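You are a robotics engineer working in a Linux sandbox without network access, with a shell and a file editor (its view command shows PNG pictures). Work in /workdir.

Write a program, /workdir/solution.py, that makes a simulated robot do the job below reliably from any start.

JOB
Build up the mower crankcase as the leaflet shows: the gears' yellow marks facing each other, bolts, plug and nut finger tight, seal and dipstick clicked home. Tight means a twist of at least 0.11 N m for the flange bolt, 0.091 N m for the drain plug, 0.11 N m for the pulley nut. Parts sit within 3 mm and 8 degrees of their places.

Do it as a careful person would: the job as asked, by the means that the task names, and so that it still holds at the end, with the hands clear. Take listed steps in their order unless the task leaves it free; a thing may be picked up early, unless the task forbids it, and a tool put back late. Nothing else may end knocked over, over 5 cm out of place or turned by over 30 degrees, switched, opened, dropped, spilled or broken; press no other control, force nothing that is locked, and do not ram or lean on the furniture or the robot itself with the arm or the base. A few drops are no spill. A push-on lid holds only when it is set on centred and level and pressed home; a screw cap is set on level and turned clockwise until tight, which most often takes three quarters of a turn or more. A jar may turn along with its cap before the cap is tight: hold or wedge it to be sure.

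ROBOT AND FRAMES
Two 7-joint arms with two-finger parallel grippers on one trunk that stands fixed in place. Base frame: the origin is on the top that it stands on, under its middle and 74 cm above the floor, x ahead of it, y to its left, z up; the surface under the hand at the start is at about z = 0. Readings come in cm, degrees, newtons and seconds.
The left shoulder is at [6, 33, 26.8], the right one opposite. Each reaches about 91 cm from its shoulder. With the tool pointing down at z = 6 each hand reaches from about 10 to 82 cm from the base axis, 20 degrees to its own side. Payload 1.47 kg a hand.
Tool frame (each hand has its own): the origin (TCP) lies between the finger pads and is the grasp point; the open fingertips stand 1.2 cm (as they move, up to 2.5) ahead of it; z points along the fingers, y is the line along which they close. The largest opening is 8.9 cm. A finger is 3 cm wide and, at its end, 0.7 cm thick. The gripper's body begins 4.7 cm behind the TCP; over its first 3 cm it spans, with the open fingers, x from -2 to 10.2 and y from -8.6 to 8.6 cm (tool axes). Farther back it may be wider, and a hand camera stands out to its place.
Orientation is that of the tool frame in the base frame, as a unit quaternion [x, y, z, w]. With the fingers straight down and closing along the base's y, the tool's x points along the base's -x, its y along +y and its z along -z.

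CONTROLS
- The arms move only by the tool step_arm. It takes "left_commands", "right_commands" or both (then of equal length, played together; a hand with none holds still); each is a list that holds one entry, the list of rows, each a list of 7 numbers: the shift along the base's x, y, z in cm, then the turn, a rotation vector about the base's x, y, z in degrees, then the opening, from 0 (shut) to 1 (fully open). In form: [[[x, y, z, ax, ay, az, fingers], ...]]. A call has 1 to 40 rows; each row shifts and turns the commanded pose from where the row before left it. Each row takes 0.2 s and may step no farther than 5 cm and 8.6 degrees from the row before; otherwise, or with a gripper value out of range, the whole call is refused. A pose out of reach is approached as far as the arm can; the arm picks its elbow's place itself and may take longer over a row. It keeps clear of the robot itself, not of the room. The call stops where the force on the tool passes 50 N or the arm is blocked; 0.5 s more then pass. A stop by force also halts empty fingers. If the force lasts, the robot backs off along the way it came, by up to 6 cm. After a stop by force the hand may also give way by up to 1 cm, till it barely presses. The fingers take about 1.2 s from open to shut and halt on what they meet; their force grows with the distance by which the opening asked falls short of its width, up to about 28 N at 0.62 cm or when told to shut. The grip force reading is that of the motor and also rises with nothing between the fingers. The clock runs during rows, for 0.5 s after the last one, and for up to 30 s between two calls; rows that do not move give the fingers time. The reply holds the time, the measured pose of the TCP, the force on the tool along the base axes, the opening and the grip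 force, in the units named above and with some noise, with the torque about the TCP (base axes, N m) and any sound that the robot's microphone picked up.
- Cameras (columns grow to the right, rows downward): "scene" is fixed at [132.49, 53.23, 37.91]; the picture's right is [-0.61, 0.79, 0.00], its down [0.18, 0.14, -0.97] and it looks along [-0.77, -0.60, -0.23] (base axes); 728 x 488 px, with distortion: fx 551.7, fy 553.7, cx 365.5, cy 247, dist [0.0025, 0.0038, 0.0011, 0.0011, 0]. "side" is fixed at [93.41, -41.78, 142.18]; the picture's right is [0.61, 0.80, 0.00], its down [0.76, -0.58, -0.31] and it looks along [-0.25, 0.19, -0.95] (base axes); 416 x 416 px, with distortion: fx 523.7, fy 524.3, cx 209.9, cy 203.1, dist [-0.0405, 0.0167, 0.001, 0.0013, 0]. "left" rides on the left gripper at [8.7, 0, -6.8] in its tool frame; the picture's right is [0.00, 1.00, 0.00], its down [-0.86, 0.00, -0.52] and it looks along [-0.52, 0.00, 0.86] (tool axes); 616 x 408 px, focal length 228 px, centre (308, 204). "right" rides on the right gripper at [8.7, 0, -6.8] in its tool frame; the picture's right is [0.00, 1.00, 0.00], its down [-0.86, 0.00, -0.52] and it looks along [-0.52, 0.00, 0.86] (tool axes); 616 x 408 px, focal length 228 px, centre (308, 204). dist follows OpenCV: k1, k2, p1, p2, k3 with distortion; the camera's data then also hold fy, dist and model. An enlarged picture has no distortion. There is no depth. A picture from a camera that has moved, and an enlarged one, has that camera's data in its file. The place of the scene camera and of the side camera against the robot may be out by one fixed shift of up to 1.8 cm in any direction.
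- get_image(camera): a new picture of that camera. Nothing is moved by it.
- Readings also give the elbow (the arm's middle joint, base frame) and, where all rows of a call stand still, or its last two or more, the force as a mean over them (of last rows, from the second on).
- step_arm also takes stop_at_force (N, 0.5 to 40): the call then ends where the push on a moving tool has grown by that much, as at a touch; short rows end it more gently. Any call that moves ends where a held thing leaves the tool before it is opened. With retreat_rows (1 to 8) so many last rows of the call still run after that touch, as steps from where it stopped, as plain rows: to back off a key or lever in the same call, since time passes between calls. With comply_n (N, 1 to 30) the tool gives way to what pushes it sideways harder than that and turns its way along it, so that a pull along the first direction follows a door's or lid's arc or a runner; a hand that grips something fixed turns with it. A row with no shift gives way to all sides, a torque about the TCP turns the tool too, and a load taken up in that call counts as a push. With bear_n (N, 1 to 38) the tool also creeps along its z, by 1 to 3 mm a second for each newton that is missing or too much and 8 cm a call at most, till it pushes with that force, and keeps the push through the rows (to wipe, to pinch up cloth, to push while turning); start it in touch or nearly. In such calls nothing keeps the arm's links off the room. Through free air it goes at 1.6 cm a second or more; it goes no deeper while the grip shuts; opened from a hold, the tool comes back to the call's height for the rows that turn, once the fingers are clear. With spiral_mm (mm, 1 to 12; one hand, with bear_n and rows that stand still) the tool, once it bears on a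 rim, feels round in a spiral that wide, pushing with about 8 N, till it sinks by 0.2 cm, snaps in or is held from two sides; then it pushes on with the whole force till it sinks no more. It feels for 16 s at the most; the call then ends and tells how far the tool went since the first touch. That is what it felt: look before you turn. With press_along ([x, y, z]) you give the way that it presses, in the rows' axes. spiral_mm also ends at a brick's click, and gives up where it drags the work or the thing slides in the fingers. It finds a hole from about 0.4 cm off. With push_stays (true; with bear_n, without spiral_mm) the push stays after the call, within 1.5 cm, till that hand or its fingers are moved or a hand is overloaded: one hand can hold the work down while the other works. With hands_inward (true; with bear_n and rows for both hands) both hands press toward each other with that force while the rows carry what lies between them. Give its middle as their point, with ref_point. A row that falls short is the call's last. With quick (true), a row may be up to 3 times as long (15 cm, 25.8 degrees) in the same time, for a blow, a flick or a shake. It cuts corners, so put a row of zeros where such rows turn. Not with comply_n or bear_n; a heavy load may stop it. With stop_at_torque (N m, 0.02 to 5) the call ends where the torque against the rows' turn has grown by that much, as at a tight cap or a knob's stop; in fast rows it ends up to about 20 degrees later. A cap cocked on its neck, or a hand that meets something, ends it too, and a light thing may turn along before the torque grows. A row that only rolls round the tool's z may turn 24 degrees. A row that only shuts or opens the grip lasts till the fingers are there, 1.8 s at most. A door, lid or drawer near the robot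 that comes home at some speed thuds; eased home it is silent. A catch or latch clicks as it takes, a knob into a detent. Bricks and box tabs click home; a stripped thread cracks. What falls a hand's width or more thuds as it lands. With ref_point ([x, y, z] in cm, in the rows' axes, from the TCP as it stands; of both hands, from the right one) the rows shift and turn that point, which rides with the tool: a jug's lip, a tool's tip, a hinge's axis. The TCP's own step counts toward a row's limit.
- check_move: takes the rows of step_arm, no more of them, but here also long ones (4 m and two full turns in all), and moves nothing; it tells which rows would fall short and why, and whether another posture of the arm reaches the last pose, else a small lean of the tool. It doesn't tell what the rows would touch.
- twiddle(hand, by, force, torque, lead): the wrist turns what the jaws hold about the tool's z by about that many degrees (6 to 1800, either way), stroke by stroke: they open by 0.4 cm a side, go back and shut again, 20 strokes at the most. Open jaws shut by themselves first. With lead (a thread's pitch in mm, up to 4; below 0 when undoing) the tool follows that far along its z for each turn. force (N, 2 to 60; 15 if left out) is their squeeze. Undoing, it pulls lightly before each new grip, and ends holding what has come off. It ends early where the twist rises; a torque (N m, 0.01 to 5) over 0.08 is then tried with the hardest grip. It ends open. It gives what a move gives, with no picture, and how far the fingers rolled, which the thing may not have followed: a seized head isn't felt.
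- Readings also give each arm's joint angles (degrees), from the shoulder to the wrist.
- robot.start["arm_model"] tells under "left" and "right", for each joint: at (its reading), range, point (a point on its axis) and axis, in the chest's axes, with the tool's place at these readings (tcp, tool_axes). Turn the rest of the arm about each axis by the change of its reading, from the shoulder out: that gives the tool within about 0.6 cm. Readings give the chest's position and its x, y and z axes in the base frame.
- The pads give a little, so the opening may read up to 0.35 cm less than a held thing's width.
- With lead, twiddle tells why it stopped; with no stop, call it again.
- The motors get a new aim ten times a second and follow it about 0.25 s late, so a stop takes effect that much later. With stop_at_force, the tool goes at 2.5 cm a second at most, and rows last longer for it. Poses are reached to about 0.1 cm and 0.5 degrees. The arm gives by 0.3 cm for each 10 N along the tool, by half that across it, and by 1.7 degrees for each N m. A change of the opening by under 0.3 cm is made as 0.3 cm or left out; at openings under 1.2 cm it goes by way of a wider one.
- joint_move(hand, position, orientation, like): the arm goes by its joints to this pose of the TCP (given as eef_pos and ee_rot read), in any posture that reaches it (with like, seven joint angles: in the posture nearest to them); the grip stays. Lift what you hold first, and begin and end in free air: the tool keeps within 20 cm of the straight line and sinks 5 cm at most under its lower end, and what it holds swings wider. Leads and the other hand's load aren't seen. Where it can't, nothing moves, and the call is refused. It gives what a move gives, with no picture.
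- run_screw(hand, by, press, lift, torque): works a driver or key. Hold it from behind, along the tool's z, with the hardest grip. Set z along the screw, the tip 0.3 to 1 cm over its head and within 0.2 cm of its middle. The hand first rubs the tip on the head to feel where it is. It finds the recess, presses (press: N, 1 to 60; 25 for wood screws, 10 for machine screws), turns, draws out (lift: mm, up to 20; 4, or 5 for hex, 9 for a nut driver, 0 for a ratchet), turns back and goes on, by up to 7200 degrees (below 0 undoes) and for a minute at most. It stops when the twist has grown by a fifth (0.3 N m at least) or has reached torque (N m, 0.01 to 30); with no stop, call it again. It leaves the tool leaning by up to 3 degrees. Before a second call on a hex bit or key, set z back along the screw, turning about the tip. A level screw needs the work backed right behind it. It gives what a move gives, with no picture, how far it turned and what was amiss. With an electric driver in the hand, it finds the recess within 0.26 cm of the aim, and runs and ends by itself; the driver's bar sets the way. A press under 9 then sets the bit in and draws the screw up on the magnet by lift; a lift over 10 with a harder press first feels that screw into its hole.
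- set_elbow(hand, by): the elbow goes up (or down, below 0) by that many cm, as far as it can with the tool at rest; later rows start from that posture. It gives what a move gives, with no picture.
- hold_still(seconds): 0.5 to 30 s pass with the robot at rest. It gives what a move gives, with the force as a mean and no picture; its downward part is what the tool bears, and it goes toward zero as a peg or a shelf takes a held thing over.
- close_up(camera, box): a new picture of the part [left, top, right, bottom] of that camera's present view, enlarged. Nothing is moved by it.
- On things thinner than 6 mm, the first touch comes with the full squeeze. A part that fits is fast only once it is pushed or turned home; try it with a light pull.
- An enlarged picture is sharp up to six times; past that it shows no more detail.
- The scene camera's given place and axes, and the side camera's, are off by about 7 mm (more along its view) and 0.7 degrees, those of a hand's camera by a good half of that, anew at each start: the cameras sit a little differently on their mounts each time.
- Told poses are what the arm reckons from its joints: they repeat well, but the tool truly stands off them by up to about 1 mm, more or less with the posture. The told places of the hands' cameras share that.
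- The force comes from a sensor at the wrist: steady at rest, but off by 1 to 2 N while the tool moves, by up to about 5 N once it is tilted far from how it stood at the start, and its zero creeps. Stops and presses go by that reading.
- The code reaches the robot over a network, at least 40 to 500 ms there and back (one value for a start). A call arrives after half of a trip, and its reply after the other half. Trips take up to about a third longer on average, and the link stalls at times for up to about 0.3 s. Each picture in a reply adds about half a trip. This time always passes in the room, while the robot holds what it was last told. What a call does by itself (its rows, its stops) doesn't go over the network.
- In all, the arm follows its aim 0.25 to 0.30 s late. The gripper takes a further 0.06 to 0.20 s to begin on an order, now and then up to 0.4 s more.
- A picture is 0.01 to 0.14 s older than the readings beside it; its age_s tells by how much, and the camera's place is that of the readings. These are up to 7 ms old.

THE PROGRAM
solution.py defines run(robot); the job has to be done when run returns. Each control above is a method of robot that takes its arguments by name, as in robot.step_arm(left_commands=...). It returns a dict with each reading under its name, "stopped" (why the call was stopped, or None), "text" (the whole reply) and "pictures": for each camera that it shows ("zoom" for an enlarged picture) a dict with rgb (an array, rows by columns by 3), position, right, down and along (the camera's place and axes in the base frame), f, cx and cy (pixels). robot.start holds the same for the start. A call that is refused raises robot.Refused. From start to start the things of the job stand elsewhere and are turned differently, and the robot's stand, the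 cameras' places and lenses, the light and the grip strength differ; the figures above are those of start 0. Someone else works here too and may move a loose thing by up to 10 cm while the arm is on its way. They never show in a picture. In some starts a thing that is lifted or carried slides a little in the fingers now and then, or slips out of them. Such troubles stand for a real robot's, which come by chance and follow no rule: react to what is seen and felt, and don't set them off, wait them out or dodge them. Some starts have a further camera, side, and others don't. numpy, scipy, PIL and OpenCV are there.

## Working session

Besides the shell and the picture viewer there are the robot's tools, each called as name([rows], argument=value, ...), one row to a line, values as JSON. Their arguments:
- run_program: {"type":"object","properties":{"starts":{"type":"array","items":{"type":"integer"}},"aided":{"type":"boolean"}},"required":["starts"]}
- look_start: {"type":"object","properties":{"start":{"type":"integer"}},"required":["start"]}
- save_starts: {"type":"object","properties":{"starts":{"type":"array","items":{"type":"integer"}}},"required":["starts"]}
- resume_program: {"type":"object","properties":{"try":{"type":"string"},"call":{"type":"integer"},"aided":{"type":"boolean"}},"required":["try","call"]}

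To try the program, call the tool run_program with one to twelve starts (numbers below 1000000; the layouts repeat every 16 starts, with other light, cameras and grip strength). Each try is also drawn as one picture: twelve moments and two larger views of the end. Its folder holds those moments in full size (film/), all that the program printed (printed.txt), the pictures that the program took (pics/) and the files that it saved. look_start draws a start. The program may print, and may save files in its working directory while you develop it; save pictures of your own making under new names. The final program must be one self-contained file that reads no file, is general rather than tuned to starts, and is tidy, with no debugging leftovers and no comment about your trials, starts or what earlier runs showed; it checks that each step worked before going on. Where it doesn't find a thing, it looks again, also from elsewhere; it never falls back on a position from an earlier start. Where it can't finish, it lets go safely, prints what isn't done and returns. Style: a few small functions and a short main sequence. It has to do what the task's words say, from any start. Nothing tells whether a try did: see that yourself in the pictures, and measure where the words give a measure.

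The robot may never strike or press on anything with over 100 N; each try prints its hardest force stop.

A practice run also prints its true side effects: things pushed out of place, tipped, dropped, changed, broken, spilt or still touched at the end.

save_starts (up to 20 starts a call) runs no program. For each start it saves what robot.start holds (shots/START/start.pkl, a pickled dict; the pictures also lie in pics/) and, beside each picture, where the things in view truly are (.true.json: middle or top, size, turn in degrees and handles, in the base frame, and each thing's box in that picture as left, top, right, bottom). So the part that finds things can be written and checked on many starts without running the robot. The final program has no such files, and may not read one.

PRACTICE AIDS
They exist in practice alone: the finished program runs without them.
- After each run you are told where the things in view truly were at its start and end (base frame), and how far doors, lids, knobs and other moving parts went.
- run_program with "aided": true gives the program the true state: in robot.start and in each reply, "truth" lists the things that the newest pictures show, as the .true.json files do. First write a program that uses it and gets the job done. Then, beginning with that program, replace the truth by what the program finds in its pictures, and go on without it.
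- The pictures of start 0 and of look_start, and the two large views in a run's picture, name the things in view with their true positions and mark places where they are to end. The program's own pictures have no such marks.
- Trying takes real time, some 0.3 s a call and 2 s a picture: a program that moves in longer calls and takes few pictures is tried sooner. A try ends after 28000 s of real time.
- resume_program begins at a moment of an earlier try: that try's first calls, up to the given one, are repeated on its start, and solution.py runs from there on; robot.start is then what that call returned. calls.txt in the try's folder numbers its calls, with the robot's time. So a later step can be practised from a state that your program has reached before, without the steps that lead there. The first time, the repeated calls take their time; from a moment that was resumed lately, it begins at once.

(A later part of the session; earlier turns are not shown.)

```bash
cd /workdir; cat src/a_geometry.py src/b_vision.py
```

```text
"""Builds up the mower crankcase as the leaflet shows.

Every part is found with the hand cameras by fitting a model of its edges, picked with a grasp that
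is checked against a height map, measured again in the hand, put in and inspected.
Lengths are in cm, angles in degrees, forces in N. Poses are 4x4 matrices.
"""
import copy
import itertools

import cv2
import numpy as np
from scipy import ndimage, optimize
from scipy.spatial.transform import Rotation

X, Y, Z = np.eye(3)
RANDOM = np.random.default_rng(0)


# ---------------------------------------------------------------- poses

def shift(x=0.0, y=0.0, z=0.0):
    pose = np.eye(4)
    pose[:3, 3] = x, y, z
    return pose


def turn(axis, degrees=1.0):
    pose = np.eye(4)
    pose[:3, :3] = cv2.Rodrigues(np.radians(degrees) * np.asarray(axis, float))[0]
    return pose


def frame(position, axes):
    pose = shift(*position)
    pose[:3, :3] = axes
    return pose


def nudge(pose, step):
    """The pose shifted by step[:3] and turned about its own origin by step[3:], in the outer axes."""
    return frame(pose[:3, 3] + step[:3], turn(step[3:])[:3, :3] @ pose[:3, :3])


def offset(start, end):
    """The step for which nudge(start, step) is end."""
    spin = Rotation.from_matrix(end[:3, :3] @ start[:3, :3].T).as_rotvec()
    return np.r_[end[:3, 3] - start[:3, 3], np.degrees(spin)]


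def carry(pose, points):
    return np.asarray(points) @ pose[:3, :3].T + pose[:3, 3]


def norm(vectors):
    return np.linalg.norm(vectors, axis=-1)


def unit(vectors):
    return vectors / (norm(vectors)[..., None] + 1e-12)


def heading(vector):
    return np.degrees(np.arctan2(vector[1], vector[0]))


def tilt(pose):
    return np.degrees(np.arccos(np.clip(pose[2, 2], -1, 1)))


def wrap(angle, period=360.0):
    return (angle + period / 2) % period - period / 2


inv = np.linalg.inv


# ---------------------------------------------------------------- edge models and their fit

def dotted(corners, spacing):
    """Evenly spaced points along a polyline, each followed by its direction."""
    corners = np.asarray(corners, float)
    run = np.r_[0, np.cumsum(norm(np.diff(corners, axis=0)))]
    count = max(int(run[-1] / spacing), 1)
    at = (np.arange(count) + 0.5) * run[-1] / count
    leg = np.searchsorted(run, at) - 1
    way = unit(corners[leg + 1] - corners[leg])
    return np.c_[corners[leg] + way * (at - run[leg])[:, None], way]


def ring(radius, z, x=0.0, y=0.0, section=None):
    angle = np.radians(np.arange(0, 360.1, 0.5))
    radius = radius * (section(angle) if section else 1)
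    return np.c_[x + radius * np.cos(angle), y + radius * np.sin(angle), z + 0 * angle]


def hexagon(angle):
    """Radius of a hexagon whose flats, one of them towards y, lie at distance 1."""
    return 1 / np.cos(angle % (np.pi / 3) - np.pi / 6)


class Shape:
    """What a part looks like, in its own frame.

    A solid is a closed (radius, z) profile swept round z, with an optional cross-section in place
    of the circle; its corners give edges and it hides what lies behind it. Lines are further edges.
    """

    def __init__(self, *solids, lines=(), spacing=0.12):
        self.solids, marks, walls = [], [dotted(line, spacing) for line in lines], []
        for profile, section in solids:
            profile = np.array(profile, float)
            mask = cv2.fillPoly(np.zeros((1000, 400), 'u1'), [np.int32(profile * 50 + [0.5, 200.5])], 1)
            self.solids.append((cv2.erode(mask, np.ones((3, 3))), section))
            marks += [dotted(ring(r, z, section=section), spacing) for r, z in profile if r > 0]
            for (r0, z0), (r1, z1) in zip(profile, np.roll(profile, -1, 0)):
                side = dotted([(r0, 0, z0), (r1, 0, z1)], spacing / 2)
                if z1 - z0 > 0.15 and section is None:
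                    walls.append(side)
                elif z1 - z0 > 0.15 and section is hexagon:
                    side = dotted([(r0 * 1.155, 0, z0), (r1 * 1.155, 0, z1)], spacing)
                    marks += [side @ np.kron(np.eye(2), turn(Z, a)[:3, :3]) for a in range(0, 360, 60)]
        self.marks, self.walls = np.vstack(marks), np.vstack(walls or [np.zeros((0, 6))])
        self.size = norm(np.ptp(self.marks[:, :3], axis=0))

    def contains(self, points):
        x, y, z = np.moveaxis(points, -1, 0)
        row, inside = np.clip(z * 50 + 200.5, 0, 999).astype(int), np.zeros(x.shape, bool)
        for mask, section in self.solids:
            radius = np.hypot(x, y) / (section(np.arctan2(y, x)) if section else 1)
            inside |= mask[row, np.minimum(radius * 50 + 0.5, 399).astype(int)] > 0
        return inside

    def hides(self, points, eye):
        steps = np.arange(0.06, self.size, max(0.1, self.size / 50))[:, None, None]
        return self.contains(points + steps * unit(eye - points)).any(0)

    def edges(self, eye):
        """The corner and outline points that are seen from eye, with their directions."""
        r, _, z, dr, _, dz = self.walls.T
        cosine = (r + (eye[2] - z) * dr / dz) / (np.hypot(*eye[:2]) + 1e-9)
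        edges = [self.marks]
        for side in (-1, 1):
            angle = np.arctan2(eye[1], eye[0]) + side * np.arccos(np.clip(cosine, -1, 1))
            c, s = np.cos(angle), np.sin(angle)
            edges.append(np.c_[r * c, r * s, z, dr * c, dr * s, dz][np.abs(cosine) < 1])
        edges = np.vstack(edges)
        return edges[~self.hides(edges[:, :3], eye)] if self.solids else edges


def clearness(tensor, nx, ny):
    """How clearly (0 to 1) the picture changes along (nx, ny) and not across it."""
    xx, xy, yy = np.moveaxis(tensor, -1, 0)
    along = np.maximum(xx * nx * nx + 2 * xy * nx * ny + yy * ny * ny, 0)
    clear = np.maximum(np.sqrt(along) - np.sqrt(np.maximum(xx + yy - along, 0)), 0)
    return clear / (clear + 0.03)


class View:
    """A picture together with its camera's pose (columns right, down, along)."""

    def __init__(self, picture, pose):
        self.rgb, self.pose, self.f = picture['rgb'], pose, picture['f']
        self.centre = np.array([picture['cx'], picture['cy']]) - 0.5
        self.blind, self.cache = np.zeros(self.rgb.shape[:2], 'u1'), {}
        level = cv2.GaussianBlur(np.log(self.rgb.astype('f4') + 25), (0, 0), 0.9)
        gx, gy = (cv2.Scharr(level, -1, dx, 1 - dx, scale=1 / 32) for dx in (1, 0))
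        self.tensor = np.dstack([(gx * gx).mean(2), (gx * gy).mean(2), (gy * gy).mean(2)])

    def project(self, points):
        local = (points - self.pose[:3, 3]) @ self.pose[:3, :3]
        return self.centre + self.f * local[..., :2] / np.maximum(local[..., 2:], 0.1)

    def ray(self, pixels, z):
        """Where the lines of sight through these pixels meet the height z."""
        way = np.insert((np.asarray(pixels) - self.centre) / self.f, 2, 1, axis=-1) @ self.pose[:3, :3].T
        return self.pose[:3, 3] + way * (z - self.pose[2, 3]) / way[..., 2:]

    def silhouette(self, points, grow=0):
        """Mask of the convex hull round the points."""
        corners = cv2.convexHull(np.int32(self.project(points).clip(-5000, 5000) + 0.5))
        mask = cv2.fillConvexPoly(np.zeros_like(self.blind), corners, 1)
        return cv2.dilate(mask, np.ones((2 * grow + 1,) * 2)) > 0

    def shows(self, points):
        """Which points lie in the picture and outside its blind part (fingers, a held thing)."""
        pixels, corner = self.project(points), np.array(self.blind.shape[::-1]) - 3
        u, v = np.int32(np.clip(pixels, 0, corner)).T
        return ((pixels > 2) & (pixels < corner)).all(-1) & (self.blind[v, u] == 0)

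    def trace(self, shape, pose):
        """The shape's visible edge points, their pixels and their normals in the picture."""
        edges = shape.edges(carry(inv(pose), self.pose[:3, 3]))
        edges = edges[self.shows(carry(pose, edges[:, :3]))]
        points = carry(pose, edges[:, :3])
        pixels = self.project(points)
        way = unit(self.project(carry(pose, edges[:, :3] + 0.01 * edges[:, 3:])) - pixels)
        return points, pixels, way[:, ::-1] * [1, -1]

    def sample(self, image, pixels):
        return cv2.remap(image, pixels.astype('f4'), None, cv2.INTER_LINEAR)

    def contrast(self, pixels, normals):
        """How clearly an edge runs across each normal; pixels has a row of places for each."""
        return clearness(self.sample(self.tensor, pixels), *np.float32(normals.T[..., None]))

    def fields(self, slack):
        """For eight directions, the clearest edge within slack pixels of each pixel."""
        if slack not in self.cache:
            fields = [clearness(self.tensor, np.cos(a), np.sin(a)) for a in np.arange(8, dtype='f4') * np.pi / 8]
            fields = [cv2.blur(cv2.dilate(field, np.ones((2 * slack + 1,) * 2)), (3, 3)) for field in fields]
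            self.cache[slack] = np.array(fields, 'f2')
        return self.cache[slack]


def profiles(shape, pose, views, basis, reach):
    """Contrast along each edge point's normal, and how far each basis step moves the point on it."""
    along, slopes, steps = [], [], np.arange(-reach, reach + 0.1, 0.5)
    for view in views:
        points, pixels, normals = view.trace(shape, pose)
        if len(points):
            along.append(view.contrast(pixels[:, None] + steps[:, None] * normals[:, None], normals))
            moved = points + 0.01 * (basis[:, None, :3]
                                     + np.cross(np.radians(basis[:, None, 3:]), points - pose[:3, 3]))
            slopes.append(((view.project(moved) - pixels) * normals).sum(-1).T * 100)
    if not along:
        return np.zeros((1, len(steps))), np.zeros((1, len(basis)))
    return np.vstack(along), np.vstack(slopes)


def explore(along, slopes, start):
    """Random search, narrowing as it goes, for the step that lays most points on edges."""
    some = RANDOM.permutation(len(along))[:250]
    along, slopes, middle = along[some], slopes[some], along.shape[1] // 2
    mean, root = np.zeros(len(start)), np.eye(len(start))
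    for count in (1500, 500, 300, 300, 300, 300):
        width = int(np.clip(np.median(norm(slopes @ root)) * 0.5, 2, 40))
        wide = ndimage.uniform_filter1d(ndimage.maximum_filter1d(along, width, 1), width + 1, 1)
        steps = mean + RANDOM.normal(size=(count, len(start))) @ root.T
        at = np.clip(2 * steps @ slopes.T + middle + 0.5, 0, 2 * middle).astype(int)
        merit = wide[np.arange(len(wide)), at].mean(1) - 0.002 * ((start + steps) ** 2).sum(1)
        best = np.argsort(-merit)[:20]
        elite = steps[best] - steps[best[:4]].mean(0)
        mean = steps[best[:4]].mean(0)
        root = np.linalg.cholesky(elite.T @ elite / 20 + 0.05 * root @ root.T)
    return mean


def settle(along, slopes, start):
    """The step that lays the points on their nearest edges, by weighted least squares."""
    peaks = np.where(along >= ndimage.maximum_filter1d(along, 3, 1), along, 0)
    left, right = np.roll(along, 1, 1), np.roll(along, -1, 1)
    fine = np.clip((right - left) / (2 * (2 * along - left - right) + 1e-6), -0.5, 0.5)
    at = (np.arange(along.shape[1]) - along.shape[1] // 2 + fine) / 2
    step = np.zeros(len(start))
    for width in (2.0, 1.5, 1.2, 1.0, 0.8, 0.8):
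        pull = peaks ** 2 * np.exp(-0.5 * ((at - (slopes @ step)[:, None]) / width) ** 2)
        total = pull.sum(1) + 1e-9
        weighted = slopes.T * (total / (total + 0.15)) * 0.3
        step = np.linalg.solve(weighted @ slopes + np.eye(len(step)),
                               weighted @ ((pull * at).sum(1) / total) - start)
    return step


def fit(shape, pose, views, spread, axes=np.eye(3), searches=1):
    """The pose near the given one that suits the views best, and how well it does (0 to 1).

    spread tells how far it may be off: three shifts and three turns, along and about axes.
    """
    basis = (np.kron(np.eye(2), axes) * spread).T[np.array(spread) > 0]
    step, found = np.zeros(len(basis)), pose
    for search in range(searches):
        scale = 0.4 ** search
        reach = np.percentile(norm(profiles(shape, found, views, basis * scale, 1)[1]), 90)
        along, slopes = profiles(shape, found, views, basis * scale, int(np.clip(2.5 * reach, 6, 120)))
        step += scale * explore(along, slopes, step)
        found = nudge(pose, step @ basis)
    for _ in range(3):
        step += settle(*profiles(shape, found, views, basis, 7), step)
        found = nudge(pose, step @ basis)
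    return found, match(shape, found, views)


def match(shape, pose, views):
    return float(profiles(shape, pose, views, np.eye(6)[:1], 1)[0].max(1).mean())
```

```bash
cd /workdir; cat src/c_models.py src/d_search.py
```

```text
# ---------------------------------------------------------------- the case and its parts
# Places are given in the case's frame: under its middle, at the height of the table.

BOARD, RIM = 1.0, 9.48
LID = RIM + 0.2
CRANK, CAM_BORE, GOVERNOR_PIN = (0, -1.85), (0, 3.55), (0, -5.45)
CRANK_STEPS = [(1.4, 7.63), (1.1, 9.4), (1.0, 13.5), (0.8, 15.5), (0.5, 17.15)]
BOLT_HOLES = [(5.1, 8.46), (-5.1, -8.46), (5.1, -8.46), (-5.1, 8.46)]
DOWEL_HOLES = [(-6.05, -4.0), (6.05, 4.0)]
DIPSTICK_HOLE, DRAIN_HOLE = (2.9, -5.95), (2.2, 5.15)


def rounded_box(x, y, radius, z):
    angles = np.radians([90 * k + a for k in range(5) for a in (0, 30, 60, 90)][:17])
    corners = np.repeat([(1, 1), (-1, 1), (-1, -1), (1, -1), (1, 1)], 4, 0)[:17] * [x - radius, y - radius]
    return np.c_[corners + radius * np.c_[np.cos(angles), np.sin(angles)], np.full(17, z)]


def joint_face(z):
    """The outline that case, gasket and cover share: a rounded box with six eyes."""
    lines = [[(-2.5, 8.77 * s, z), (2.5, 8.77 * s, z)] for s in (1, -1)]
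    lines += [[(5.42 * s, -5.9 * s, z), (5.42 * s, 3.1 * s, z)] for s in (1, -1)]
    for x, y in BOLT_HOLES + DOWEL_HOLES:
        corner = (x, y) in BOLT_HOLES
        eye = ring(1.1 if corner else 1.04, z, x, y)[1:]
        lines += [ring(0.45 if corner else 0.55, z, x, y),
                  np.roll(eye, 230 - 2 * round(heading((x, 0.6 * y * corner))), 0)[:460]]
    return lines


def teeth(count, root, tooth_at):
    """Cross-section of a gear of radius 1 with a tooth at the angle tooth_at."""
    def section(angle):
        phase = np.abs(wrap((np.degrees(angle) - tooth_at) * count / 360, 1))
        return np.interp(phase, (0.05, 0.17, 0.26), (1, (1 + root) / 2, root))
    return section


def flatted(depth):
    """Cross-section of radius 1 with a flat towards -y."""
    return lambda angle: np.minimum(1, depth / np.maximum(-np.sin(angle), 0.01))


def rod(*profile, section=None):
    return [(0, profile[0][1]), *profile, (0, profile[-1][1])], section


def tube(*profile):
    return profile, None


def bar(half, y0, y1, z):
    return [(-half, y0, z), (half, y0, z), (half, y1, z), (-half, y1, z), (-half, y0, z)]


class Part:
    """A kind of part. Its frame has the origin under it and stands as it is built in.

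    rests: the tilts in which it may lie about. period: the turn about z after which shape looks
    the same (0 if it is round). key: the edges that tell such turns apart.
    """

    def __init__(self, name, colour, shape, rests=(0,), period=0, key=None, count=1):
        self.name, self.colour, self.shape, self.count = name, colour, shape, count
        self.rests, self.period, self.key = rests, period, key
        points = shape.marks[:, :3]
        self.height, self.radius = points[:, 2].max(), norm(points[:, :2]).max()
        self.points = np.vstack([points, points * [1, 1, 0]]) if not shape.solids else points
        self.middle = np.array([0, 0, self.height / 2])
        levels = np.unique(points[:, 2].round(2))
        self.pieces = [self.points]

    def attitudes(self):
        """Ways to lie on a level top with the middle over the origin."""
        for rest in self.rests:
            upright = rest % 180 == 0
            step = np.clip(30 / self.radius, 4, 20) if upright else 15
            for angle in np.arange(0, max(self.period, 1) if upright else 360, step):
                pose = turn(Z, angle) @ turn(Y, rest) @ shift(*-self.middle)
                yield shift(z=-carry(pose, self.points)[:, 2].min()) @ pose


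CASE = Shape(lines=[*joint_face(RIM), rounded_box(4.7, 8.05, 2.15, RIM)], spacing=0.2)
CRANK_GEAR = Part('crank gear', 'grey', Shape(
    rod((2.02, 0), (2.02, 1.0), section=teeth(16, 0.75, 90)), rod((1.45, 1.0), (1.45, 1.8)),
    lines=[ring(1.12, 1.8)]), period=22.5, key=Shape(lines=[bar(0.3, 1.12, 1.45, 1.82)], spacing=0.05))
CAMSHAFT = Part('camshaft', 'grey', Shape(
    rod((3.8, 2.65), (3.8, 3.65), section=teeth(32, 0.87, 95.625)),
    rod((0.7, 3.65), (0.7, 5.82), (0.52, 6.0)), rod((0.52, 0), (0.7, 0.18), (0.7, 2.65)),
    lines=[ring(2.9, 3.65), ring(1.15, 3.65)], spacing=0.15),
    period=11.25, key=Shape(lines=[bar(0.2, -3.0, -1.25, 3.67)], spacing=0.08))
GOVERNOR_GEAR = Part('governor gear', 'grey', Shape(
    rod((1.97, 0), (1.97, 0.9), section=teeth(16, 0.76, 101.25)), rod((1.25, 0.9), (1.25, 1.4)),
    lines=[ring(0.85, 1.4), ring(0.32, 1.4)]), period=22.5)
SPOOL = Part('governor spool', 'red', Shape(
    rod((0.9, 0), (0.9, 0.2), (0.65, 0.2), (0.65, 1.7), (0.57, 1.8))), rests=(0, 98, 180))
THRUST_WASHER = Part('thrust washer', 'red', Shape(tube((1.0, 0), (1.7, 0), (1.7, 0.2), (1.0, 0.2))))
BEARING = Part('bearing', 'blue', Shape(
    tube((1.0, 0), (2.0, 0), (2.0, 1.2), (1.0, 1.2)), lines=[ring(1.65, 1.2), ring(1.27, 1.2)]))
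DOWEL = Part('dowel', 'grey', Shape(
    rod((0.38, 0), (0.5, 0.14), (0.5, 2.26), (0.38, 2.4)), spacing=0.08), rests=(0, 90), count=2)
GASKET = Part('gasket', 'green', Shape(
    lines=[*joint_face(0.2), rounded_box(4.7, 8.05, 2.15, 0.2)], spacing=0.2), period=180)
COVER = Part('cover', 'grey', Shape(lines=[
    *joint_face(1.6), ring(2.2, 3.1, *CRANK), ring(1.74, 3.1, *CRANK), ring(1.02, 2.45, *CRANK),
    ring(0.54, 2.1, *DIPSTICK_HOLE), ring(0.85, 2.1, *DIPSTICK_HOLE),
    ring(0.57, 2.35, *DRAIN_HOLE), ring(0.93, 2.35, *DRAIN_HOLE)], spacing=0.2), period=360)
BOLT = Part('bolt', 'grey', Shape(
    rod((0.33, 0), (0.4, 0.1), (0.4, 2.4), (0.9, 2.4), (0.9, 2.6)),
    rod((0.65, 2.6), (0.65, 3.6), (0.55, 3.7), section=hexagon), spacing=0.1),
    rests=(0, 78, 180), period=60, count=4)
SEAL = Part('seal', 'red', Shape(tube((1.05, 0), (1.7, 0), (1.7, 1.0), (1.05, 1.0))), rests=(0, 30))
DIPSTICK = Part('dipstick', 'yellow', Shape(rod(
    (0.2, 0), (0.2, 3.4), (0.5, 3.55), (0.5, 4.1), (1.05, 4.1), (1.05, 5.8), (0.9, 5.95))), rests=(0, 90))
PLUG = Part('drain plug', 'yellow', Shape(
    rod((0.5, 0), (0.5, 0.8), (0.95, 0.8), (0.95, 1.0)), rod((0.75, 1.0), (0.75, 2.0), section=hexagon),
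    spacing=0.1), rests=(0, 90, 180), period=60)
PULLEY = Part('pulley', 'grey', Shape(
    rod((2.7, 0), (2.7, 0.15), (1.9, 0.8), (1.9, 1.2), (2.7, 1.85), (2.7, 2.0)), lines=[ring(0.85, 2.0)]),
    key=Shape(lines=[ring(0.85, 2.0, section=flatted(0.72))], spacing=0.05))
PULLEY_WASHER = Part('pulley washer', 'grey', Shape(tube((0.57, 0), (1.5, 0), (1.5, 0.3), (0.57, 0.3))))
NUT = Part('nut', 'grey', Shape(
    rod((0.8, 0), (0.8, 1.0), section=hexagon), lines=[ring(0.55, 1.0), ring(0.55, 0)], spacing=0.08),
    rests=(0, 90), period=60)
LARGEST_FIRST = [GASKET, COVER, CAMSHAFT, BEARING, PULLEY, CRANK_GEAR, GOVERNOR_GEAR, DIPSTICK, SEAL,
                 THRUST_WASHER, PULLEY_WASHER, SPOOL, PLUG, BOLT, NUT, DOWEL]

# The fittings of the kit's board, as boxes: middle x, middle y, half length, half width, top.
CASE_BOXES = [(0, 0, 6.2, 9.6, RIM), (0, 0, 7.1, 5.1, RIM), (-9.2, -1.85, 3.2, 3.6, 8.3), (*CRANK, 1, 1, 17.2)]
FITTINGS = [(0, 0, 16, 41, BOARD), (0, 0, 7.5, 11, 1.8), (5, 17.5, 1.15, 1.15, 5.0), (9.5, -25, 1.3, 1.3, 2.5),
            (13, 24.5, 1.15, 1.15, 2.2), (7, -39, 0.3, 0.3, 2.2), (5, -16.5, 0.85, 0.85, 2.1),
            (5, -16.5, 1.9, 0.25, 1.9), (5, 33, 0.45, 0.45, 2.3), (5, 33, 1.7, 0.25, 1.9),
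            *[(13, y, 1.15, 1.15, 1.8) for y in (-9, -4)], *[(-8, y, 6.3, 0.35, 2.0) for y in (-22, -33)],
            *[(13, y, 0.95, 0.95, 3.55) for y in (2, 7.5, 13, 18.5)]]
TABLE_FRONT, LEAFLET_FRONT = 69.5, 31.0


# ---------------------------------------------------------------- finding things in pictures

CAMERA = frame([8.66, 0, -6.8], np.array([[0, 1, 0], [-0.856, 0, -0.517], [-0.517, 0, 0.856]]).T)


def calibrate(views, case):
    """The camera's true place on the hand, the case's pose and the error left, in pixels."""
    points = CASE.marks[::10, :3]
    seen = [view.project(carry(fit(CASE, case, [view], (.8, .8, .8, .5, .5, .5), searches=2)[0], points))
            for _, view in views]

    def errors(x):
        for tool, view in views:
            view.pose = tool @ nudge(CAMERA, x[:6])
        placed = carry(nudge(case, np.r_[x[6:8], 0, 0, 0, x[8]]), points)
        return np.ravel([view.project(placed) - pixels for (_, view), pixels in zip(views, seen)])

    x = optimize.least_squares(errors, np.zeros(9)).x
    return nudge(CAMERA, x[:6]), nudge(case, np.r_[x[6:8], 0, 0, 0, x[8]]), errors(x).std()


def scan(shape, poses, view, reach, step):
    """Each pose slid sideways, by up to reach, to where its edges match best; the best come first."""
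    slides = np.mgrid[-reach:reach + 1e-6:step, -reach:reach + 1e-6:step, 0:1].reshape(3, -1).T
    slack = round(0.6 * step * view.f / norm(poses[0][:3, 3] - view.pose[:3, 3]))
    fields, found = view.fields(max(slack, 1)), []
    for pose in poses:
        points, _, normals = view.trace(shape, pose)
        if len(points) > 20:
            some = np.linspace(0, len(points) - 1, min(len(points), 120)).astype(int)
            bins = np.round(np.arctan2(normals[some, 1], normals[some, 0]) * 8 / np.pi).astype(int) % 8
            u, v = np.moveaxis(view.project(points[some] + slides[:, None]) + 0.5, -1, 0).astype(int)
            merit = fields[bins, v.clip(0, fields.shape[1] - 1), u.clip(0, fields.shape[2] - 1)].mean(1)
            found.append((merit.max(), shift(*slides[merit.argmax()]) @ pose))
    return [pose for _, pose in sorted(found, key=lambda entry: -entry[0])]


def tints(view):
    """Logarithm of red over green and of blue over green for every pixel."""
    level = np.log(cv2.GaussianBlur(view.rgb.astype('f4'), (0, 0), 1) + 8)
    return level[..., ::2] - level[..., 1:2]


def colours(view, wood):
    """Masks of the parts' colours, judged against the tint of the wooden board."""
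    red, blue = np.moveaxis(tints(view) - wood, -1, 0)
    return {'grey': (blue > 0.11) & (blue < 0.45) & (red > -0.24) & (red < 0.2), 'blue': blue > 0.45,
            'red': red > 0.38, 'yellow': (blue < -0.5) & (red < 0.45), 'green': (red < -0.25) & (blue < 0.4)}


def box_corners(x, y, half_x, half_y, top):
    return np.array(list(itertools.product((x - half_x, x + half_x), (y - half_y, y + half_y), (0, top))))


def floor_at(case, point):
    x, y, _ = carry(inv(case), point)
    return BOARD if abs(x) < FITTINGS[0][2] and abs(y) < FITTINGS[0][3] else 0.0


def orient(part, pose, views):
    """The pose turned about the part's axis so that its flats, teeth or mark lie as in the views."""
    if part.key:
        turns = np.arange(0, 360, part.period or 4)
    else:
        turns = np.arange(0, part.period, part.period / 8) if 0 < part.period <= 60 else [0]
    return max((pose @ turn(Z, angle) for angle in turns),
               key=lambda turned: match(part.key or part.shape, turned, views))


def candidates(part, view, mask, case):
    """(score, pose) for every patch of the mask that may be this part."""
    scale = view.f / view.pose[2, 3] / 1.1
    gap = np.ones((int(0.25 * scale) | 1,) * 2)
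    patches = cv2.morphologyEx(mask.astype('u1'), cv2.MORPH_CLOSE, gap)
    for outline in cv2.findContours(patches, cv2.RETR_EXTERNAL, cv2.CHAIN_APPROX_SIMPLE)[0]:
        (u, v), radius = cv2.minEnclosingCircle(outline)
        hull, span = cv2.convexHull(outline), radius / scale
        if not 0.55 * part.radius < span < 1.5 * part.shape.size or cv2.contourArea(hull) < (0.5 * scale) ** 2:
            continue
        floor = floor_at(case, view.ray((u, v), BOARD))
        place = view.ray((u, v), floor + part.height / 2) * [1, 1, 0] + floor * Z
        patch = cv2.fillConvexPoly(np.zeros_like(patches), hull, 1) > 0
        poses = [shift(*place) @ attitude for attitude in part.attitudes()]
        for pose in scan(part.shape, poses, view, 0.5 + 0.3 * span, 0.12 + 0.03 * span)[:2]:
            lean = 30 / (part.shape.size + 1)
            pose, score = fit(part.shape, orient(part, pose, [view]), [view], (.2, .2, .4, lean, lean, lean))
            body = view.silhouette(carry(pose, part.points))
            seen = view.shows(carry(pose, part.points)).mean()
            yield score * seen * np.sqrt((body & patch).sum() / (body | patch).sum()), pose


def inventory(views, case, parts):
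    """For each of the parts its likeliest poses, best first, as (score, pose)."""
    board = carry(case, np.mgrid[-15:16, -40:41, 1:2].reshape(3, -1).T)
    masks, found = [], {}
    for view in views:
        free = view.ray(np.dstack(np.mgrid[:408, :616][::-1]), 0)[..., 0]
        free = (free < TABLE_FRONT) & (free > LEAFLET_FRONT - 5)
        for box in CASE_BOXES:
            free &= ~view.silhouette(carry(case, box_corners(*box)), 2)
        masks.append({name: mask & free for name, mask in colours(view, view.wood).items()})
        masks[-1]['green'] &= view.silhouette(board)
    for part in parts:
        ranked = sorted((entry for view, mask in zip(views, masks)
                         for entry in candidates(part, view, mask[part.colour], case)), key=lambda e: -e[0])
        found[part] = []
        for score, pose in ranked:
            apart = [norm((pose - other)[:2] @ [*part.middle, 1]) for _, other in found[part]]
            if score > 0.25 and min(apart, default=99) > max(1.3, part.radius):
                found[part].append((score, pose))
        for (score, pose), (view, mask) in itertools.product(found[part][:part.count], zip(views, masks)):
            if score > 0.45 and part is not GASKET:
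                body = view.silhouette(carry(pose, part.points), 2)
                mask.update({name: pixels & ~body for name, pixels in mask.items()})
    return found
```

```bash
cd /workdir; cat src/e_hand.py; cat dev/lib.py
```

```text
# ---------------------------------------------------------------- hands and the room they need

FULL_GAP = 8.88


class Failure(Exception):
    """A step did not work; the message tells what was seen or felt."""


def fingertip(gap):
    """How far the fingertips stand ahead of the TCP at this opening."""
    return 5.5 * np.sqrt(1 - ((gap - 1.79) / 11) ** 2) - 3.0


def skin(x, y, z, spacing):
    """Points on the faces of the box with these ranges."""
    axes = [np.linspace(low, high, int(np.ceil(abs(high - low) / spacing)) + 1) for low, high in (x, y, z)]
    grid = np.stack(np.meshgrid(*axes, indexing='ij'), -1)
    outer = np.ones(grid.shape[:3], bool)
    outer[1:-1, 1:-1, 1:-1] = False
    return grid[outer]


PAD = np.vstack([skin((-1.25, 1.25), (0, 0.7), (-0.3, 0), 0.3), skin((-1.55, 1.55), (0, 0.7), (-3.9, -0.3), 0.35)])
FINGER = [PAD, skin((-0.9, 0.9), (0.7, 1.15), (-3.9, -0.9), 0.5), skin((-1.5, 1.5), (0.1, 1.7), (-5.2, -3.9), 0.6),
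          skin((-1.5, 1.5), (0.1, 3.4), (-6.0, -5.2), 0.7), skin((-1.0, 1.0), (0.1, 4.4), (-8.0, -6.0), 0.8)]
BODY = np.vstack([skin((-2.3, 3.6), (-5.3, 5.3), (-8, -4.6), 0.8), skin((-6, 5), (-5.3, 5.3), (-28, -7.8), 1.5),
                  skin((7.5, 12), (-2.6, 2.6), (-11, -5.8), 1.0)])


def fingers(gap):
    """The pieces of both fingers, as points in the tool's frame."""
    return [(piece + [0, gap / 2, fingertip(gap)]) * [1, side, 1] for side in (1, -1) for piece in FINGER]


def gripper(*gaps):
    return np.vstack([BODY, *(piece for gap in gaps for piece in fingers(gap))])


class Relief:
    """Height of whatever stands at each spot round the case."""
    CELL, CORNER = 0.1, np.array([-45, -75])

    def __init__(self, case):
        self.to_case = inv(case)
        x, y = np.mgrid[:800, :1500] * self.CELL + self.CORNER[:, None, None]
        self.height = np.clip((LEAFLET_FRONT + 1 - case[0, 3] - x) * 2.5, 0, 30) * (np.abs(y + case[1, 3]) < 28)
        self.height = self.height.astype('f4')
        for box in FITTINGS + CASE_BOXES[2:3]:
            self.add(box_corners(*box))
        self.add(rounded_box(5.42, 8.77, 2.87, RIM))
        self.add(rounded_box(4.7, 8.05, 2.15, 7.0), replace=True)
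        for centre, steps in [*[(hole, [(1.1, RIM)]) for hole in BOLT_HOLES + DOWEL_HOLES],
                              (CRANK, CRANK_STEPS), (GOVERNOR_PIN, [(0.8, 7.6), (0.3, 10.25)])]:
            for radius, top in steps:
                self.add(ring(radius, top, *centre))

    def add(self, points, replace=False):
        """Raises the convex hull of the points (in the case's frame) to the highest of them."""
        cells = np.int32((points[:, 1::-1] - self.CORNER[::-1]) / self.CELL + 0.5)
        inside = cv2.fillConvexPoly(np.zeros(self.height.shape, 'u1'), cv2.convexHull(cells), 1) > 0
        self.height[inside] = np.maximum(self.height[inside] * (not replace), points[:, 2].max())

    def with_parts(self, placed):
        """A copy in which these (part, pose) pairs stand too."""
        relief = copy.copy(self)
        relief.height = self.height.copy()
        for part, pose in placed:
            for piece in part.pieces:
                relief.add(carry(self.to_case @ pose, piece))
        return relief

    def above(self, points):
        """How high each of the points (in the base frame) is above what stands there."""
        x, y, z = np.moveaxis(carry(self.to_case, points) - [*self.CORNER, 0], -1, 0)
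        return z - self.height[np.int32(x / self.CELL + 0.5).clip(0, 799), np.int32(y / self.CELL + 0.5).clip(0, 1499)]

    def clearance(self, pose, points):
        return self.above(carry(pose, points)).min()


def downward(position, yaw, pitch=0.0):
    """Tool pose with the fingers down; at yaw 0 the camera is on the robot's side."""
    return shift(*position) @ turn(Z, yaw) @ turn(Y, 180 + pitch)


class Hand:
    """One arm with its gripper and camera."""

    def __init__(self, robot, name, readings):
        self.robot, self.name, self.readings = robot, name, readings
        self.side = 1 if name == 'left' else -1
        self.model = {key: np.array(value) for key, value in robot.start['arm_model'][name].items()}
        self.aim, self.opening = self.pose, FULL_GAP
        self.camera, self.wood = CAMERA, None
        self.load = None

    @property
    def pose(self):
        return frame(self.reading('eef_pos'), Rotation.from_quat(self.reading('ee_rot')).as_matrix())

    @property
    def gap(self):
        return float(self.reading('finger_gap'))

    def reading(self, key):
        return np.array(self.readings[f'{self.name}_{key}'])

    def call(self, control, **arguments):
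        try:
            reply = getattr(self.robot, control)(**arguments)
        except self.robot.Refused as refusal:
            raise Failure(f'{control} was refused: {refusal}')
        self.readings.update(reply)
        return reply

    def forward(self, joints):
        """The tool's pose, and a point and the axis of each joint, at these joint angles."""
        chain, points, axes = shift(*self.robot.start['chest position']), [], []
        for point, axis, angle in zip(self.model['point'], self.model['axis'], joints - self.model['at']):
            points.append(carry(chain, point))
            axes.append(chain[:3, :3] @ axis)
            spin = turn(unit(axis), angle)
            chain = chain @ shift(*(point - spin[:3, :3] @ point)) @ spin
        return chain @ frame(self.model['tcp'], self.model['tool_axes'].T), np.array(points), np.array(axes)

    def joints_for(self, pose):
        """Joint angles that reach the pose with the elbow high and off the leaflet, or None."""
        bearing = heading(pose[:2, 3] - 20 * pose[:2, 2] - self.model['point'][0, :2])
        joints = np.array([-self.side * bearing, 20, 0, 85, 0, 75, 0])
        joints[6] = self.side * wrap(heading(self.forward(joints)[0][:3, 1]) - heading(pose[:3, 1])) * -1
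        for _ in range(25):
            reached, points, axes = self.forward(joints)
            error = offset(reached, pose) * [1, 1, 1, 0.35, 0.35, 0.35]
            if np.abs(error).max() < 0.03:
                joints[6] = wrap(joints[6])
                fits = joints[1] < (61 if joints[0] > 10 else 75) and joints[3] > 28 and abs(joints[6]) < 168
                return joints if fits and -90 < joints[5] < 170 and abs(joints[4]) < 165 else None
            slopes = np.vstack([np.cross(axes, reached[:3, 3] - points).T, 20 * axes.T]) * [1, 1, 0, 1, 1, 1, 1]
            step = np.degrees(slopes.T @ np.linalg.solve(slopes @ slopes.T + np.eye(6), error))
            joints = joints + step / max(1, np.abs(step).max() / 25)
        return None

    def points(self):
        """The gripper and what it holds, as points in the tool's frame."""
        held = [carry(self.load[1], self.load[0].points)] if self.load else []
        return np.vstack([gripper(self.gap), *held])

    def rows(self, rows, **options):
        """Plays rows of shifts and turns; tells why the call stopped, if it did."""
        for first in range(0, len(rows), 40):
            commands = [[*map(float, row), float(self.opening / FULL_GAP)] for row in rows[first:first + 40]]
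            stopped = self.call('step_arm', **{f'{self.name}_commands': [commands]}, **options)['stopped']
            if stopped or 'bear_n' in options:
                self.aim = self.pose
                return stopped
            for row in commands:
                self.aim = nudge(self.aim, row[:6])
        return None

    def move(self, goal, pace=4.0, rest=1, **options):
        """Straight to the goal, pace cm a row; tells why the call stopped, if it did."""
        step = offset(self.aim, goal)
        count = int(max(norm(step[:3]) / pace, norm(step[3:]) / 8)) + 1
        return self.rows([step / count] * count + [np.zeros(6)] * rest, **options)

    def go(self, goal, pace=4.0, rest=1):
        stopped = self.move(goal, pace, rest)
        if stopped:
            raise Failure(f'the {self.name} arm stopped: {stopped}')

    def grip(self, opening):
        self.opening = float(np.clip(opening, 0, FULL_GAP))
        self.rows([np.zeros(6)])

    def swing(self, goal, joints):
        quaternion = Rotation.from_matrix(goal[:3, :3]).as_quat()
        stopped = self.call('joint_move', hand=self.name, position=goal[:3, 3].tolist(),
                            orientation=quaternion.tolist(), like=joints.tolist())['stopped']
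        self.aim = self.pose if stopped else goal
        if stopped:
            raise Failure(f'the {self.name} arm stopped: {stopped}')

    def travel(self, goal, relief):
        """To the goal through free air: up as far as needed, across, and down."""
        points, now = self.points(), self.aim
        for level in np.arange(min(now[2, 3], goal[2, 3]), 45, 2.0):
            start, end = (shift(z=max(level - pose[2, 3], 0)) @ pose for pose in (now, goal))
            first, last = self.joints_for(start), self.joints_for(end)
            first = self.reading('joint angles') if first is None or start is now else first
            if last is None:
                break
            path = [self.forward(joints)[0] for joints in np.linspace(first, last, 24)]
            if min(relief.clearance(pose, points) for pose in path) > 1.5:
                if start[2, 3] > now[2, 3] + 0.05:
                    self.go(start, rest=0)
                if np.abs(last - first).max() < 20:
                    self.go(end, rest=0)
                else:
                    self.swing(end, last)
                return self.go(goal)
        raise Failure(f'the {self.name} arm finds no free way')

    def look(self, points=None, margin=0.6):
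        """A picture from this hand, enlarged round the points (base frame) if any are given."""
        pose = self.pose @ self.camera
        if points is None:
            view = View(self.call('get_image', camera=self.name)['pictures'][self.name], pose)
        else:
            whole = self.robot.start['pictures'][self.name]
            local, size = carry(inv(pose), points), np.array(whole['rgb'].shape[1::-1])
            pixels = [whole['cx'], whole['cy']] + whole['f'] * local[:, :2] / local[:, 2:].clip(1)
            half = np.maximum(np.ptp(pixels, axis=0) / 2 + margin * whole['f'] / local[:, 2].min(), size / 12)
            middle = np.clip((pixels.min(0) + pixels.max(0)) / 2, size / 12, size * 11 / 12)
            box = np.int32(np.clip([middle - half, middle + half], 0, size)).ravel().tolist()
            view = View(self.call('close_up', camera=self.name, box=box)['pictures']['zoom'], pose)
        for piece in fingers(self.gap):
            view.blind |= view.silhouette(carry(self.pose, piece), 2)
        view.wood = self.wood
        return view
"""dev: loads src/*.py into one namespace and adds drawing helpers"""
import glob, os, sys, pickle, json, time
from util import *
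for _f in sorted(glob.glob('/workdir/src/[a-y]_*.py')):
    exec(compile(open(_f).read(), _f, 'exec'))
def told(p):
    R=np.array([p['right'],p['down'],p['along']]).T
    u,_,v=np.linalg.svd(R)
    return frame(p['position'],u@v)
def draw(view,items,scale=2,gamma=.8,box=None):
    im=cv2.resize((255*(view.rgb[...,::-1]/255.)**gamma).astype('u1'),None,fx=scale,fy=scale,interpolation=cv2.INTER_CUBIC)
    for k,(shape,pose) in enumerate(items):
        pts,px,n=view.trace(shape,pose)
        if not len(px): continue
        c=view.contrast(px[:,None],n)[:,0]
        for p,cc in zip(px,c):
            cv2.circle(im,tuple(np.int32(((p+.5)*scale-.5)*8)),8,(0,255,0) if cc>.35 else (0,0,255),-1,cv2.LINE_AA,3)
    if box is not None:
        x0,y0,x1,y1=[int(max(b,0)*scale) for b in box]; im=im[y0:y1,x0:x1]
    return im
def show(pose): return np.r_[pose[:3,3],tilt(pose),heading(pose[:3,2]),heading(pose[:3,0])].round(3)
def crisp(shape,pose,views):
    c=[]
    for v in views:
        pts,px,n=v.trace(shape,pose)
        if len(px): c.append(v.contrast(px[:,None],n)[:,0]**2)
    return np.concatenate(c).mean() if c else 0
def refine(make,g,cases,spread,keys=None,span=.06,rounds=2,n=7,searches=0):
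    """cases: list of [views,pose]; scans each dimension"""
    for it in range(rounds):
        S=make(g)
        for c in cases: c[1]=fit(S,c[1],c[0],spread,searches=searches)[0]
        for k in keys or g:
            vals=g[k]+np.linspace(-span,span,n)
            sc=np.array([np.mean([crisp(S,T,v) for v,T in cases]) for S in (make({**g,k:x}) for x in vals)])
            i=int(np.argmax(sc)); x=vals[i]
            if 0<i<n-1: x+=(vals[1]-vals[0])*.5*(sc[i+1]-sc[i-1])/(2*sc[i]-sc[i-1]-sc[i+1]+1e-12)
            g[k]=round(float(x),3)
        span*=.6
    return g
def truth(st):
    T={}
    for f in glob.glob(f'/workdir/shots/{st}/pics/*.true.json'):
        for t in json.load(open(f))['things']: T[(t['name'],tuple(t['centre']))]=t
    return list(T.values())
def case_y(st): return [t for t in truth(st) if 'gasket' in t['name']][0]['centre'][1]+27.5
def calibrated(log,c,tags=('cal','case')):
    """views with calibrated poses; view.case is the case pose for that hand"""
    V=[]
    for p in log:
        tool=frame(p['pos'],p['R']); v=View(p,tool@CAMERA); v.tool=tool; v.tag=p['tag']; v.hand=p['hand']; V.append(v)
    for hand in ('left','right'):
        cal=[v for v in V if v.hand==hand and v.tag in tags]
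        cal=[v for v in cal if fit(CASE,shift(49.5,c),[v],(.8,.8,.8,.5,.5,.5),searches=2)[1]>.6]
        if len(cal)>=2: m,K,e=calibrate([(v.tool,v) for v in cal],shift(49.5,c))
        else: m,K,e=CAMERA,shift(49.5,c),-1
        for v in V:
            if v.hand==hand: v.pose=v.tool@m; v.case=K; v.mount=m; v.err=e
    return V
def survey(st): return calibrated(pickle.load(open(f'/workdir/data/survey{st}.pkl','rb')),case_y(st))
def aspic(v): return dict(rgb=v.rgb,position=v.pose[:3,3],right=v.pose[:3,0],down=v.pose[:3,1],along=v.pose[:3,2],f=v.f,cx=v.centre[0],cy=v.centre[1])
def circle_scan(cases,rs,zs):
    """cases: (view,pose of axis). mean contrast of circle (r,z)"""
    a=np.radians(np.arange(0,360,10.)); out=np.zeros((len(zs),len(rs)))
    R,Zz,A=np.meshgrid(rs,zs,a)
    P=np.stack([R*np.cos(A),R*np.sin(A),Zz],-1); T=np.stack([-np.sin(A),np.cos(A),0*A],-1)
    for v,pose in cases:
        px=v.project(carry(pose,P)); w=unit(v.project(carry(pose,P+.01*T))-px); n=(w[...,::-1]*[1,-1]).reshape(-1,2); px=px.reshape(-1,1,2)
        c=np.concatenate([v.contrast(px[i:i+30000],n[i:i+30000]) for i in range(0,len(px),30000)])
        out+=(c.reshape(A.shape)**2).mean(-1)
    return out/len(cases)
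def peaks(sc,rs,zs,n=8,size=(9,5)):
    m=(sc>=ndimage.maximum_filter(sc,size)); ij=np.argwhere(m); ij=ij[np.argsort(-sc[m])][:n]
    return sorted([(round(zs[i],2),round(rs[j],2),round(sc[i,j],2)) for i,j in ij])
```

View /workdir/start0/pics/000_scene.png

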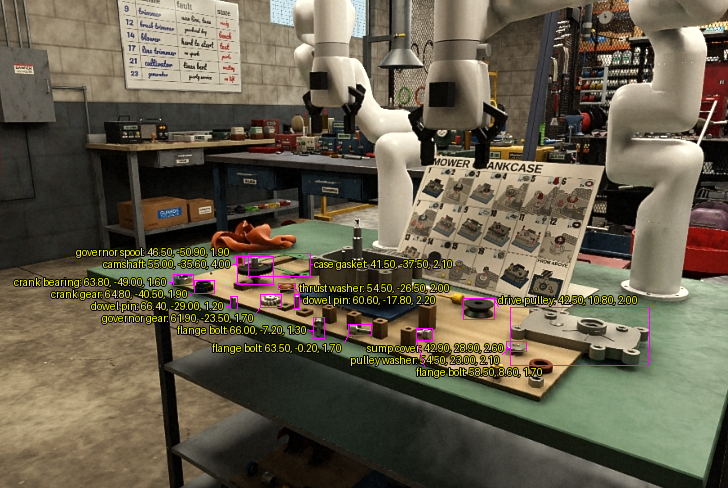

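```bash
cd /workdir; cat dev/util.py dev/mont.py dev/t_inv.py; cat dev/core0.py | head -120; ls tmp | head -100; ls runs/005_start1 runs/007_start0
```

```text
import numpy as np, cv2, pickle, json, sys
from scipy.spatial.transform import Rotation as Rot
from mont import montage
np.set_printoptions(precision=3,suppress=True,linewidth=160)
def rect(p,x0,x1,y0,y1,z,ppc):
    X,Y=np.meshgrid(np.arange(x0,x1,1/ppc),np.arange(y0,y1,1/ppc),indexing='ij')
    P=np.stack([X,Y,X*0+z],-1)-p['position']
    d=P@p['along']; u=p['cx']+p['f']*(P@p['right'])/d; v=p['cy']+p['f']*(P@p['down'])/d
    return cv2.remap(np.ascontiguousarray(p['rgb'][...,::-1]),u.astype('f4'),v.astype('f4'),cv2.INTER_CUBIC)
def plane(p,O,ex,ez,xr,zr,ppc,gamma=.7,grid=1):
    """picture resampled on the plane O+a*ex+b*ez (a to the right, b down) with a 1 cm grid"""
    O,ex,ez=[np.asarray(v,float) for v in (O,ex,ez)]
    X,Z=np.meshgrid(np.arange(*xr,1/ppc),np.arange(*zr,1/ppc))
    P=O+X[...,None]*ex+Z[...,None]*ez-p['position']
    d=P@p['along']; u=p['cx']+p['f']*(P@p['right'])/d; v=p['cy']+p['f']*(P@p['down'])/d
    im=cv2.remap(np.ascontiguousarray(p['rgb'][...,::-1]),u.astype('f4'),v.astype('f4'),cv2.INTER_CUBIC)
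    im=(255*(im/255.)**gamma).astype('u1'); g=im.copy()
    if grid:
        for x in np.arange(np.ceil(xr[0]),xr[1],grid): cv2.line(g,(int(round((x-xr[0])*ppc)),0),(int(round((x-xr[0])*ppc)),9999),(0,0,255) if abs(x)<1e-6 else (0,200,0),1)
        for z in np.arange(np.ceil(zr[0]),zr[1],grid): cv2.line(g,(0,int(round((z-zr[0])*ppc))),(9999,int(round((z-zr[0])*ppc))),(0,0,255) if abs(z)<1e-6 else (0,200,0),1)
    return cv2.addWeighted(im,.55,g,.45,0)
import sys, cv2, numpy as np
def montage(ims, cols, out, scale=1.0, labels=None):
    ims=[cv2.imread(i) if isinstance(i,str) else i for i in ims]
    ims=[cv2.resize(i,None,fx=scale,fy=scale,interpolation=cv2.INTER_AREA if scale<1 else cv2.INTER_CUBIC) for i in ims]
    h=max(i.shape[0] for i in ims); w=max(i.shape[1] for i in ims)
    rows=(len(ims)+cols-1)//cols
    M=np.zeros((rows*h,cols*w,3),np.uint8)
    for k,i in enumerate(ims):
        if i.ndim==2: i=cv2.cvtColor(i,cv2.COLOR_GRAY2BGR)
        M[k//cols*h:k//cols*h+i.shape[0],k%cols*w:k%cols*w+i.shape[1]]=i
        if labels: cv2.putText(M,str(labels[k]),(k%cols*w+4,k//cols*h+16),0,0.55,(0,255,255),2)
    cv2.imwrite(out,M)
if __name__=='__main__':
    out,cols,scale=sys.argv[1],int(sys.argv[2]),float(sys.argv[3])
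    fs=sys.argv[4:]
    montage(fs,cols,out,scale,[f.split('/')[-1][:-4] for f in fs])
import sys; sys.path.insert(0,'/workdir/dev')
import os; os.environ['OMP_NUM_THREADS']=os.environ['OPENBLAS_NUM_THREADS']='1'
from lib import *
cv2.setNumThreads(1)
NAMES={'bearing':'crank bearing','dowel':'dowel pin','gasket':'case gasket','cover':'sump cover','bolt':'flange bolt','pulley':'drive pulley'}
def one(st):
    V=survey(st); T=[v for v in V if v.tag=='tile']; K=V[0].case
    board=carry(K,np.mgrid[-15:16,-40:41,1:2].reshape(3,-1).T)
    for h in ('left','right'):
        w=np.median(np.vstack([v.sample(tints(v),v.project(board[v.shows(board)])[None])[0] for v in T if v.hand==h]),0)
        for v in T:
            if v.hand==h: v.wood=w
    t=time.process_time(); F=inventory(T,K,LARGEST_FIRST); t=time.process_time()-t
    tr=truth(st); line=f'{st} {t:.0f}s '
    for p,L in F.items():
        g=[np.array(x['centre']) for x in tr if x['name']==NAMES.get(p.name,p.name)]
        s=''
        for k,(sc,pose) in enumerate(L[:p.count+1]):
            ok=min([norm((carry(pose,p.middle)-c)[:2]) for c in g],default=-1)
            s+=('|' if k==p.count else ' ')+f'{sc*100:.0f}'+('!' if k<p.count and ok>.8 else '')
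        if len(L)<p.count: s+=' MISSING'
        line+=' '+''.join(w[:3] for w in p.name.split())+s+';'
    pickle.dump({p.name:L for p,L in F.items()},open(f'/workdir/data/inv{st}.pkl','wb'))
    ims=[]
    for p,L in F.items():
        for k in range(p.count):
            if k>=len(L): ims.append(np.zeros((110,110,3),'u1')); continue
            pose=L[k][1]; c=carry(pose,p.middle)
            v=min(T,key=lambda v:norm(v.project(c)-[308,204])); u,w=v.project(c); r=p.shape.size*9+8
            ims.append(cv2.resize(draw(v,[(p.shape,pose)],3,box=(u-r,w-r,u+r,w+r)),(110,110),interpolation=cv2.INTER_AREA))
    return line,ims
if __name__=='__main__':
    from multiprocessing import Pool
    sts=[int(a) for a in sys.argv[1:]] or range(16); ims=[]
    for line,im in Pool(2).imap(one,sts): print(line); ims+=im[2:]
    montage(ims,18,'/tmp/m.png')
import numpy as np, cv2, pickle, time
from scipy.spatial.transform import Rotation as Rot
def rot(axis,deg):
    a=np.asarray(axis,float); return Rot.from_rotvec(a/np.linalg.norm(a)*np.radians(deg)).as_matrix()
def down(yaw=0,pitch=0):
    return rot([0,0,1],yaw)@np.diag([-1.,1,-1])@rot([0,1,0],pitch)
class Arm:
    def __init__(s,robot,name,log):
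        s.robot,s.name,s.log=robot,name,log; s.grip=1.0; s.note(robot.start)
    def note(s,r):
        s.last=r; s.pos=np.array(r[s.name+'_eef_pos']); s.R=Rot.from_quat(r[s.name+'_ee_rot']).as_matrix(); return r
    def step(s,rows,**kw):
        return s.note(s.robot.step_arm(**{s.name+'_commands':[[[float(x) for x in r] for r in rows]]},**kw))
    def goto(s,pos,R=None,grip=None,lin=4.0,ang=8.0,**kw):
        R=s.R if R is None else R
        if grip is not None: s.grip=grip
        d=np.asarray(pos,float)-s.pos; w=np.degrees(Rot.from_matrix(R@s.R.T).as_rotvec())
        n=int(max(1,np.ceil(np.linalg.norm(d)/lin),np.ceil(np.linalg.norm(w)/ang)))
        row=[*(d/n),*(w/n),s.grip]
        rows=[row]*n+[[0,0,0,0,0,0,s.grip]]*3
        while rows:
            r=s.step(rows[:40],**kw); rows=rows[40:]
            if r['stopped']: print('STOP',r['stopped']); break
        return r
    def shot(s,box=None,tag=''):
        t=time.time()
        r=s.robot.get_image(camera=s.name) if box is None else s.robot.close_up(camera=s.name,box=[int(round(b)) for b in box])
        p=dict(r['pictures'][s.name if box is None else 'zoom'])
        p.update(hand=s.name,pos=s.pos.copy(),R=s.R.copy(),tag=tag,box=box,keys=list(r.keys()))
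        s.log.append(p); return p
    def px(s,P):
        q=s.R.T@(np.asarray(P,float)-s.pos)-np.array([8.7,0,-6.8])
        x,y,z=q[1],q@[-0.857,0,-0.516],q@[-0.516,0,0.857]
        return 308+227.6*x/z,204+227.6*y/z,z
    def look(s,P,size,tag=''):
        u,v,z=s.px(P); h=227.6*size/z/2; w=h*616/408
        return s.shot([max(u-w,0),max(v-h,0),min(u+w,616),min(v+h,408)],tag)
    def region(s,pts,tag=''):
        uv=np.array([s.px(p)[:2] for p in pts]); lo,hi=uv.min(0),uv.max(0)
        return s.shot([max(lo[0],0),max(lo[1],0),min(hi[0],616),min(hi[1],408)],tag)
    def fk(s,q):
        m=s.robot.start['arm_model'][s.name]; R=np.eye(3); t=np.array(s.robot.start['chest position'],float); pts=[]; axes=[]
        for a,p,d in zip(np.array(m['axis']),np.array(m['point']),np.asarray(q)-m['at']):
            pts.append(R@p+t); axes.append(R@a); r=rot(a,d); t=t+R@(p-r@p); R=R@r
        return R@m['tcp']+t,R@np.array(m['tool_axes']).T,np.array(pts),np.array(axes)
    def ik(s,pos,R):
        sg=1 if s.name=='left' else -1
        q=np.array([-sg*np.degrees(np.arctan2(pos[1]-sg*33,pos[0]-6)),10,0,95,0,75,0.])
        for i in range(60):
            p,Q,pts,axes=s.fk(q)
            e=np.r_[pos-p,20*Rot.from_matrix(R@Q.T).as_rotvec()]
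            if np.abs(e).max()<.02: break
            J=np.vstack([np.cross(axes,p-pts).T,20*axes.T]); J[:,2]=0
            d=np.degrees(J.T@np.linalg.solve(J@J.T+np.eye(6),e)); q+=d/max(1,np.abs(d).max()/25)
        q[6]=(q[6]+180)%360-180
        return q,np.abs(e).max()
    def jm(s,pos,R):
        pos=np.array(pos,float); q,e=s.ik(pos,R); t=s.last['time_s']
        r=s.note(s.robot.joint_move(hand=s.name,position=pos.tolist(),orientation=Rot.from_matrix(R).as_quat().tolist(),like=q.tolist()))
        s.out('jm',q.round(),round(e,2),r[s.name+'_joint angles'],(s.pos-pos).round(2),round(r['time_s']-t,1),r['stopped'])
        return r
    def out(s,*a):
        with open('out.txt','a') as f: print(s.name,*a,file=f)
m0.png
m1.png
m2.png
m3.png
runs/005_start1:
calls.txt
film
film.png
log.pkl
pics
printed.txt
solution.py

runs/007_start0:
calls.txt
film
film.png
log.pkl
out.txt
pics
printed.txt
solution.py
```

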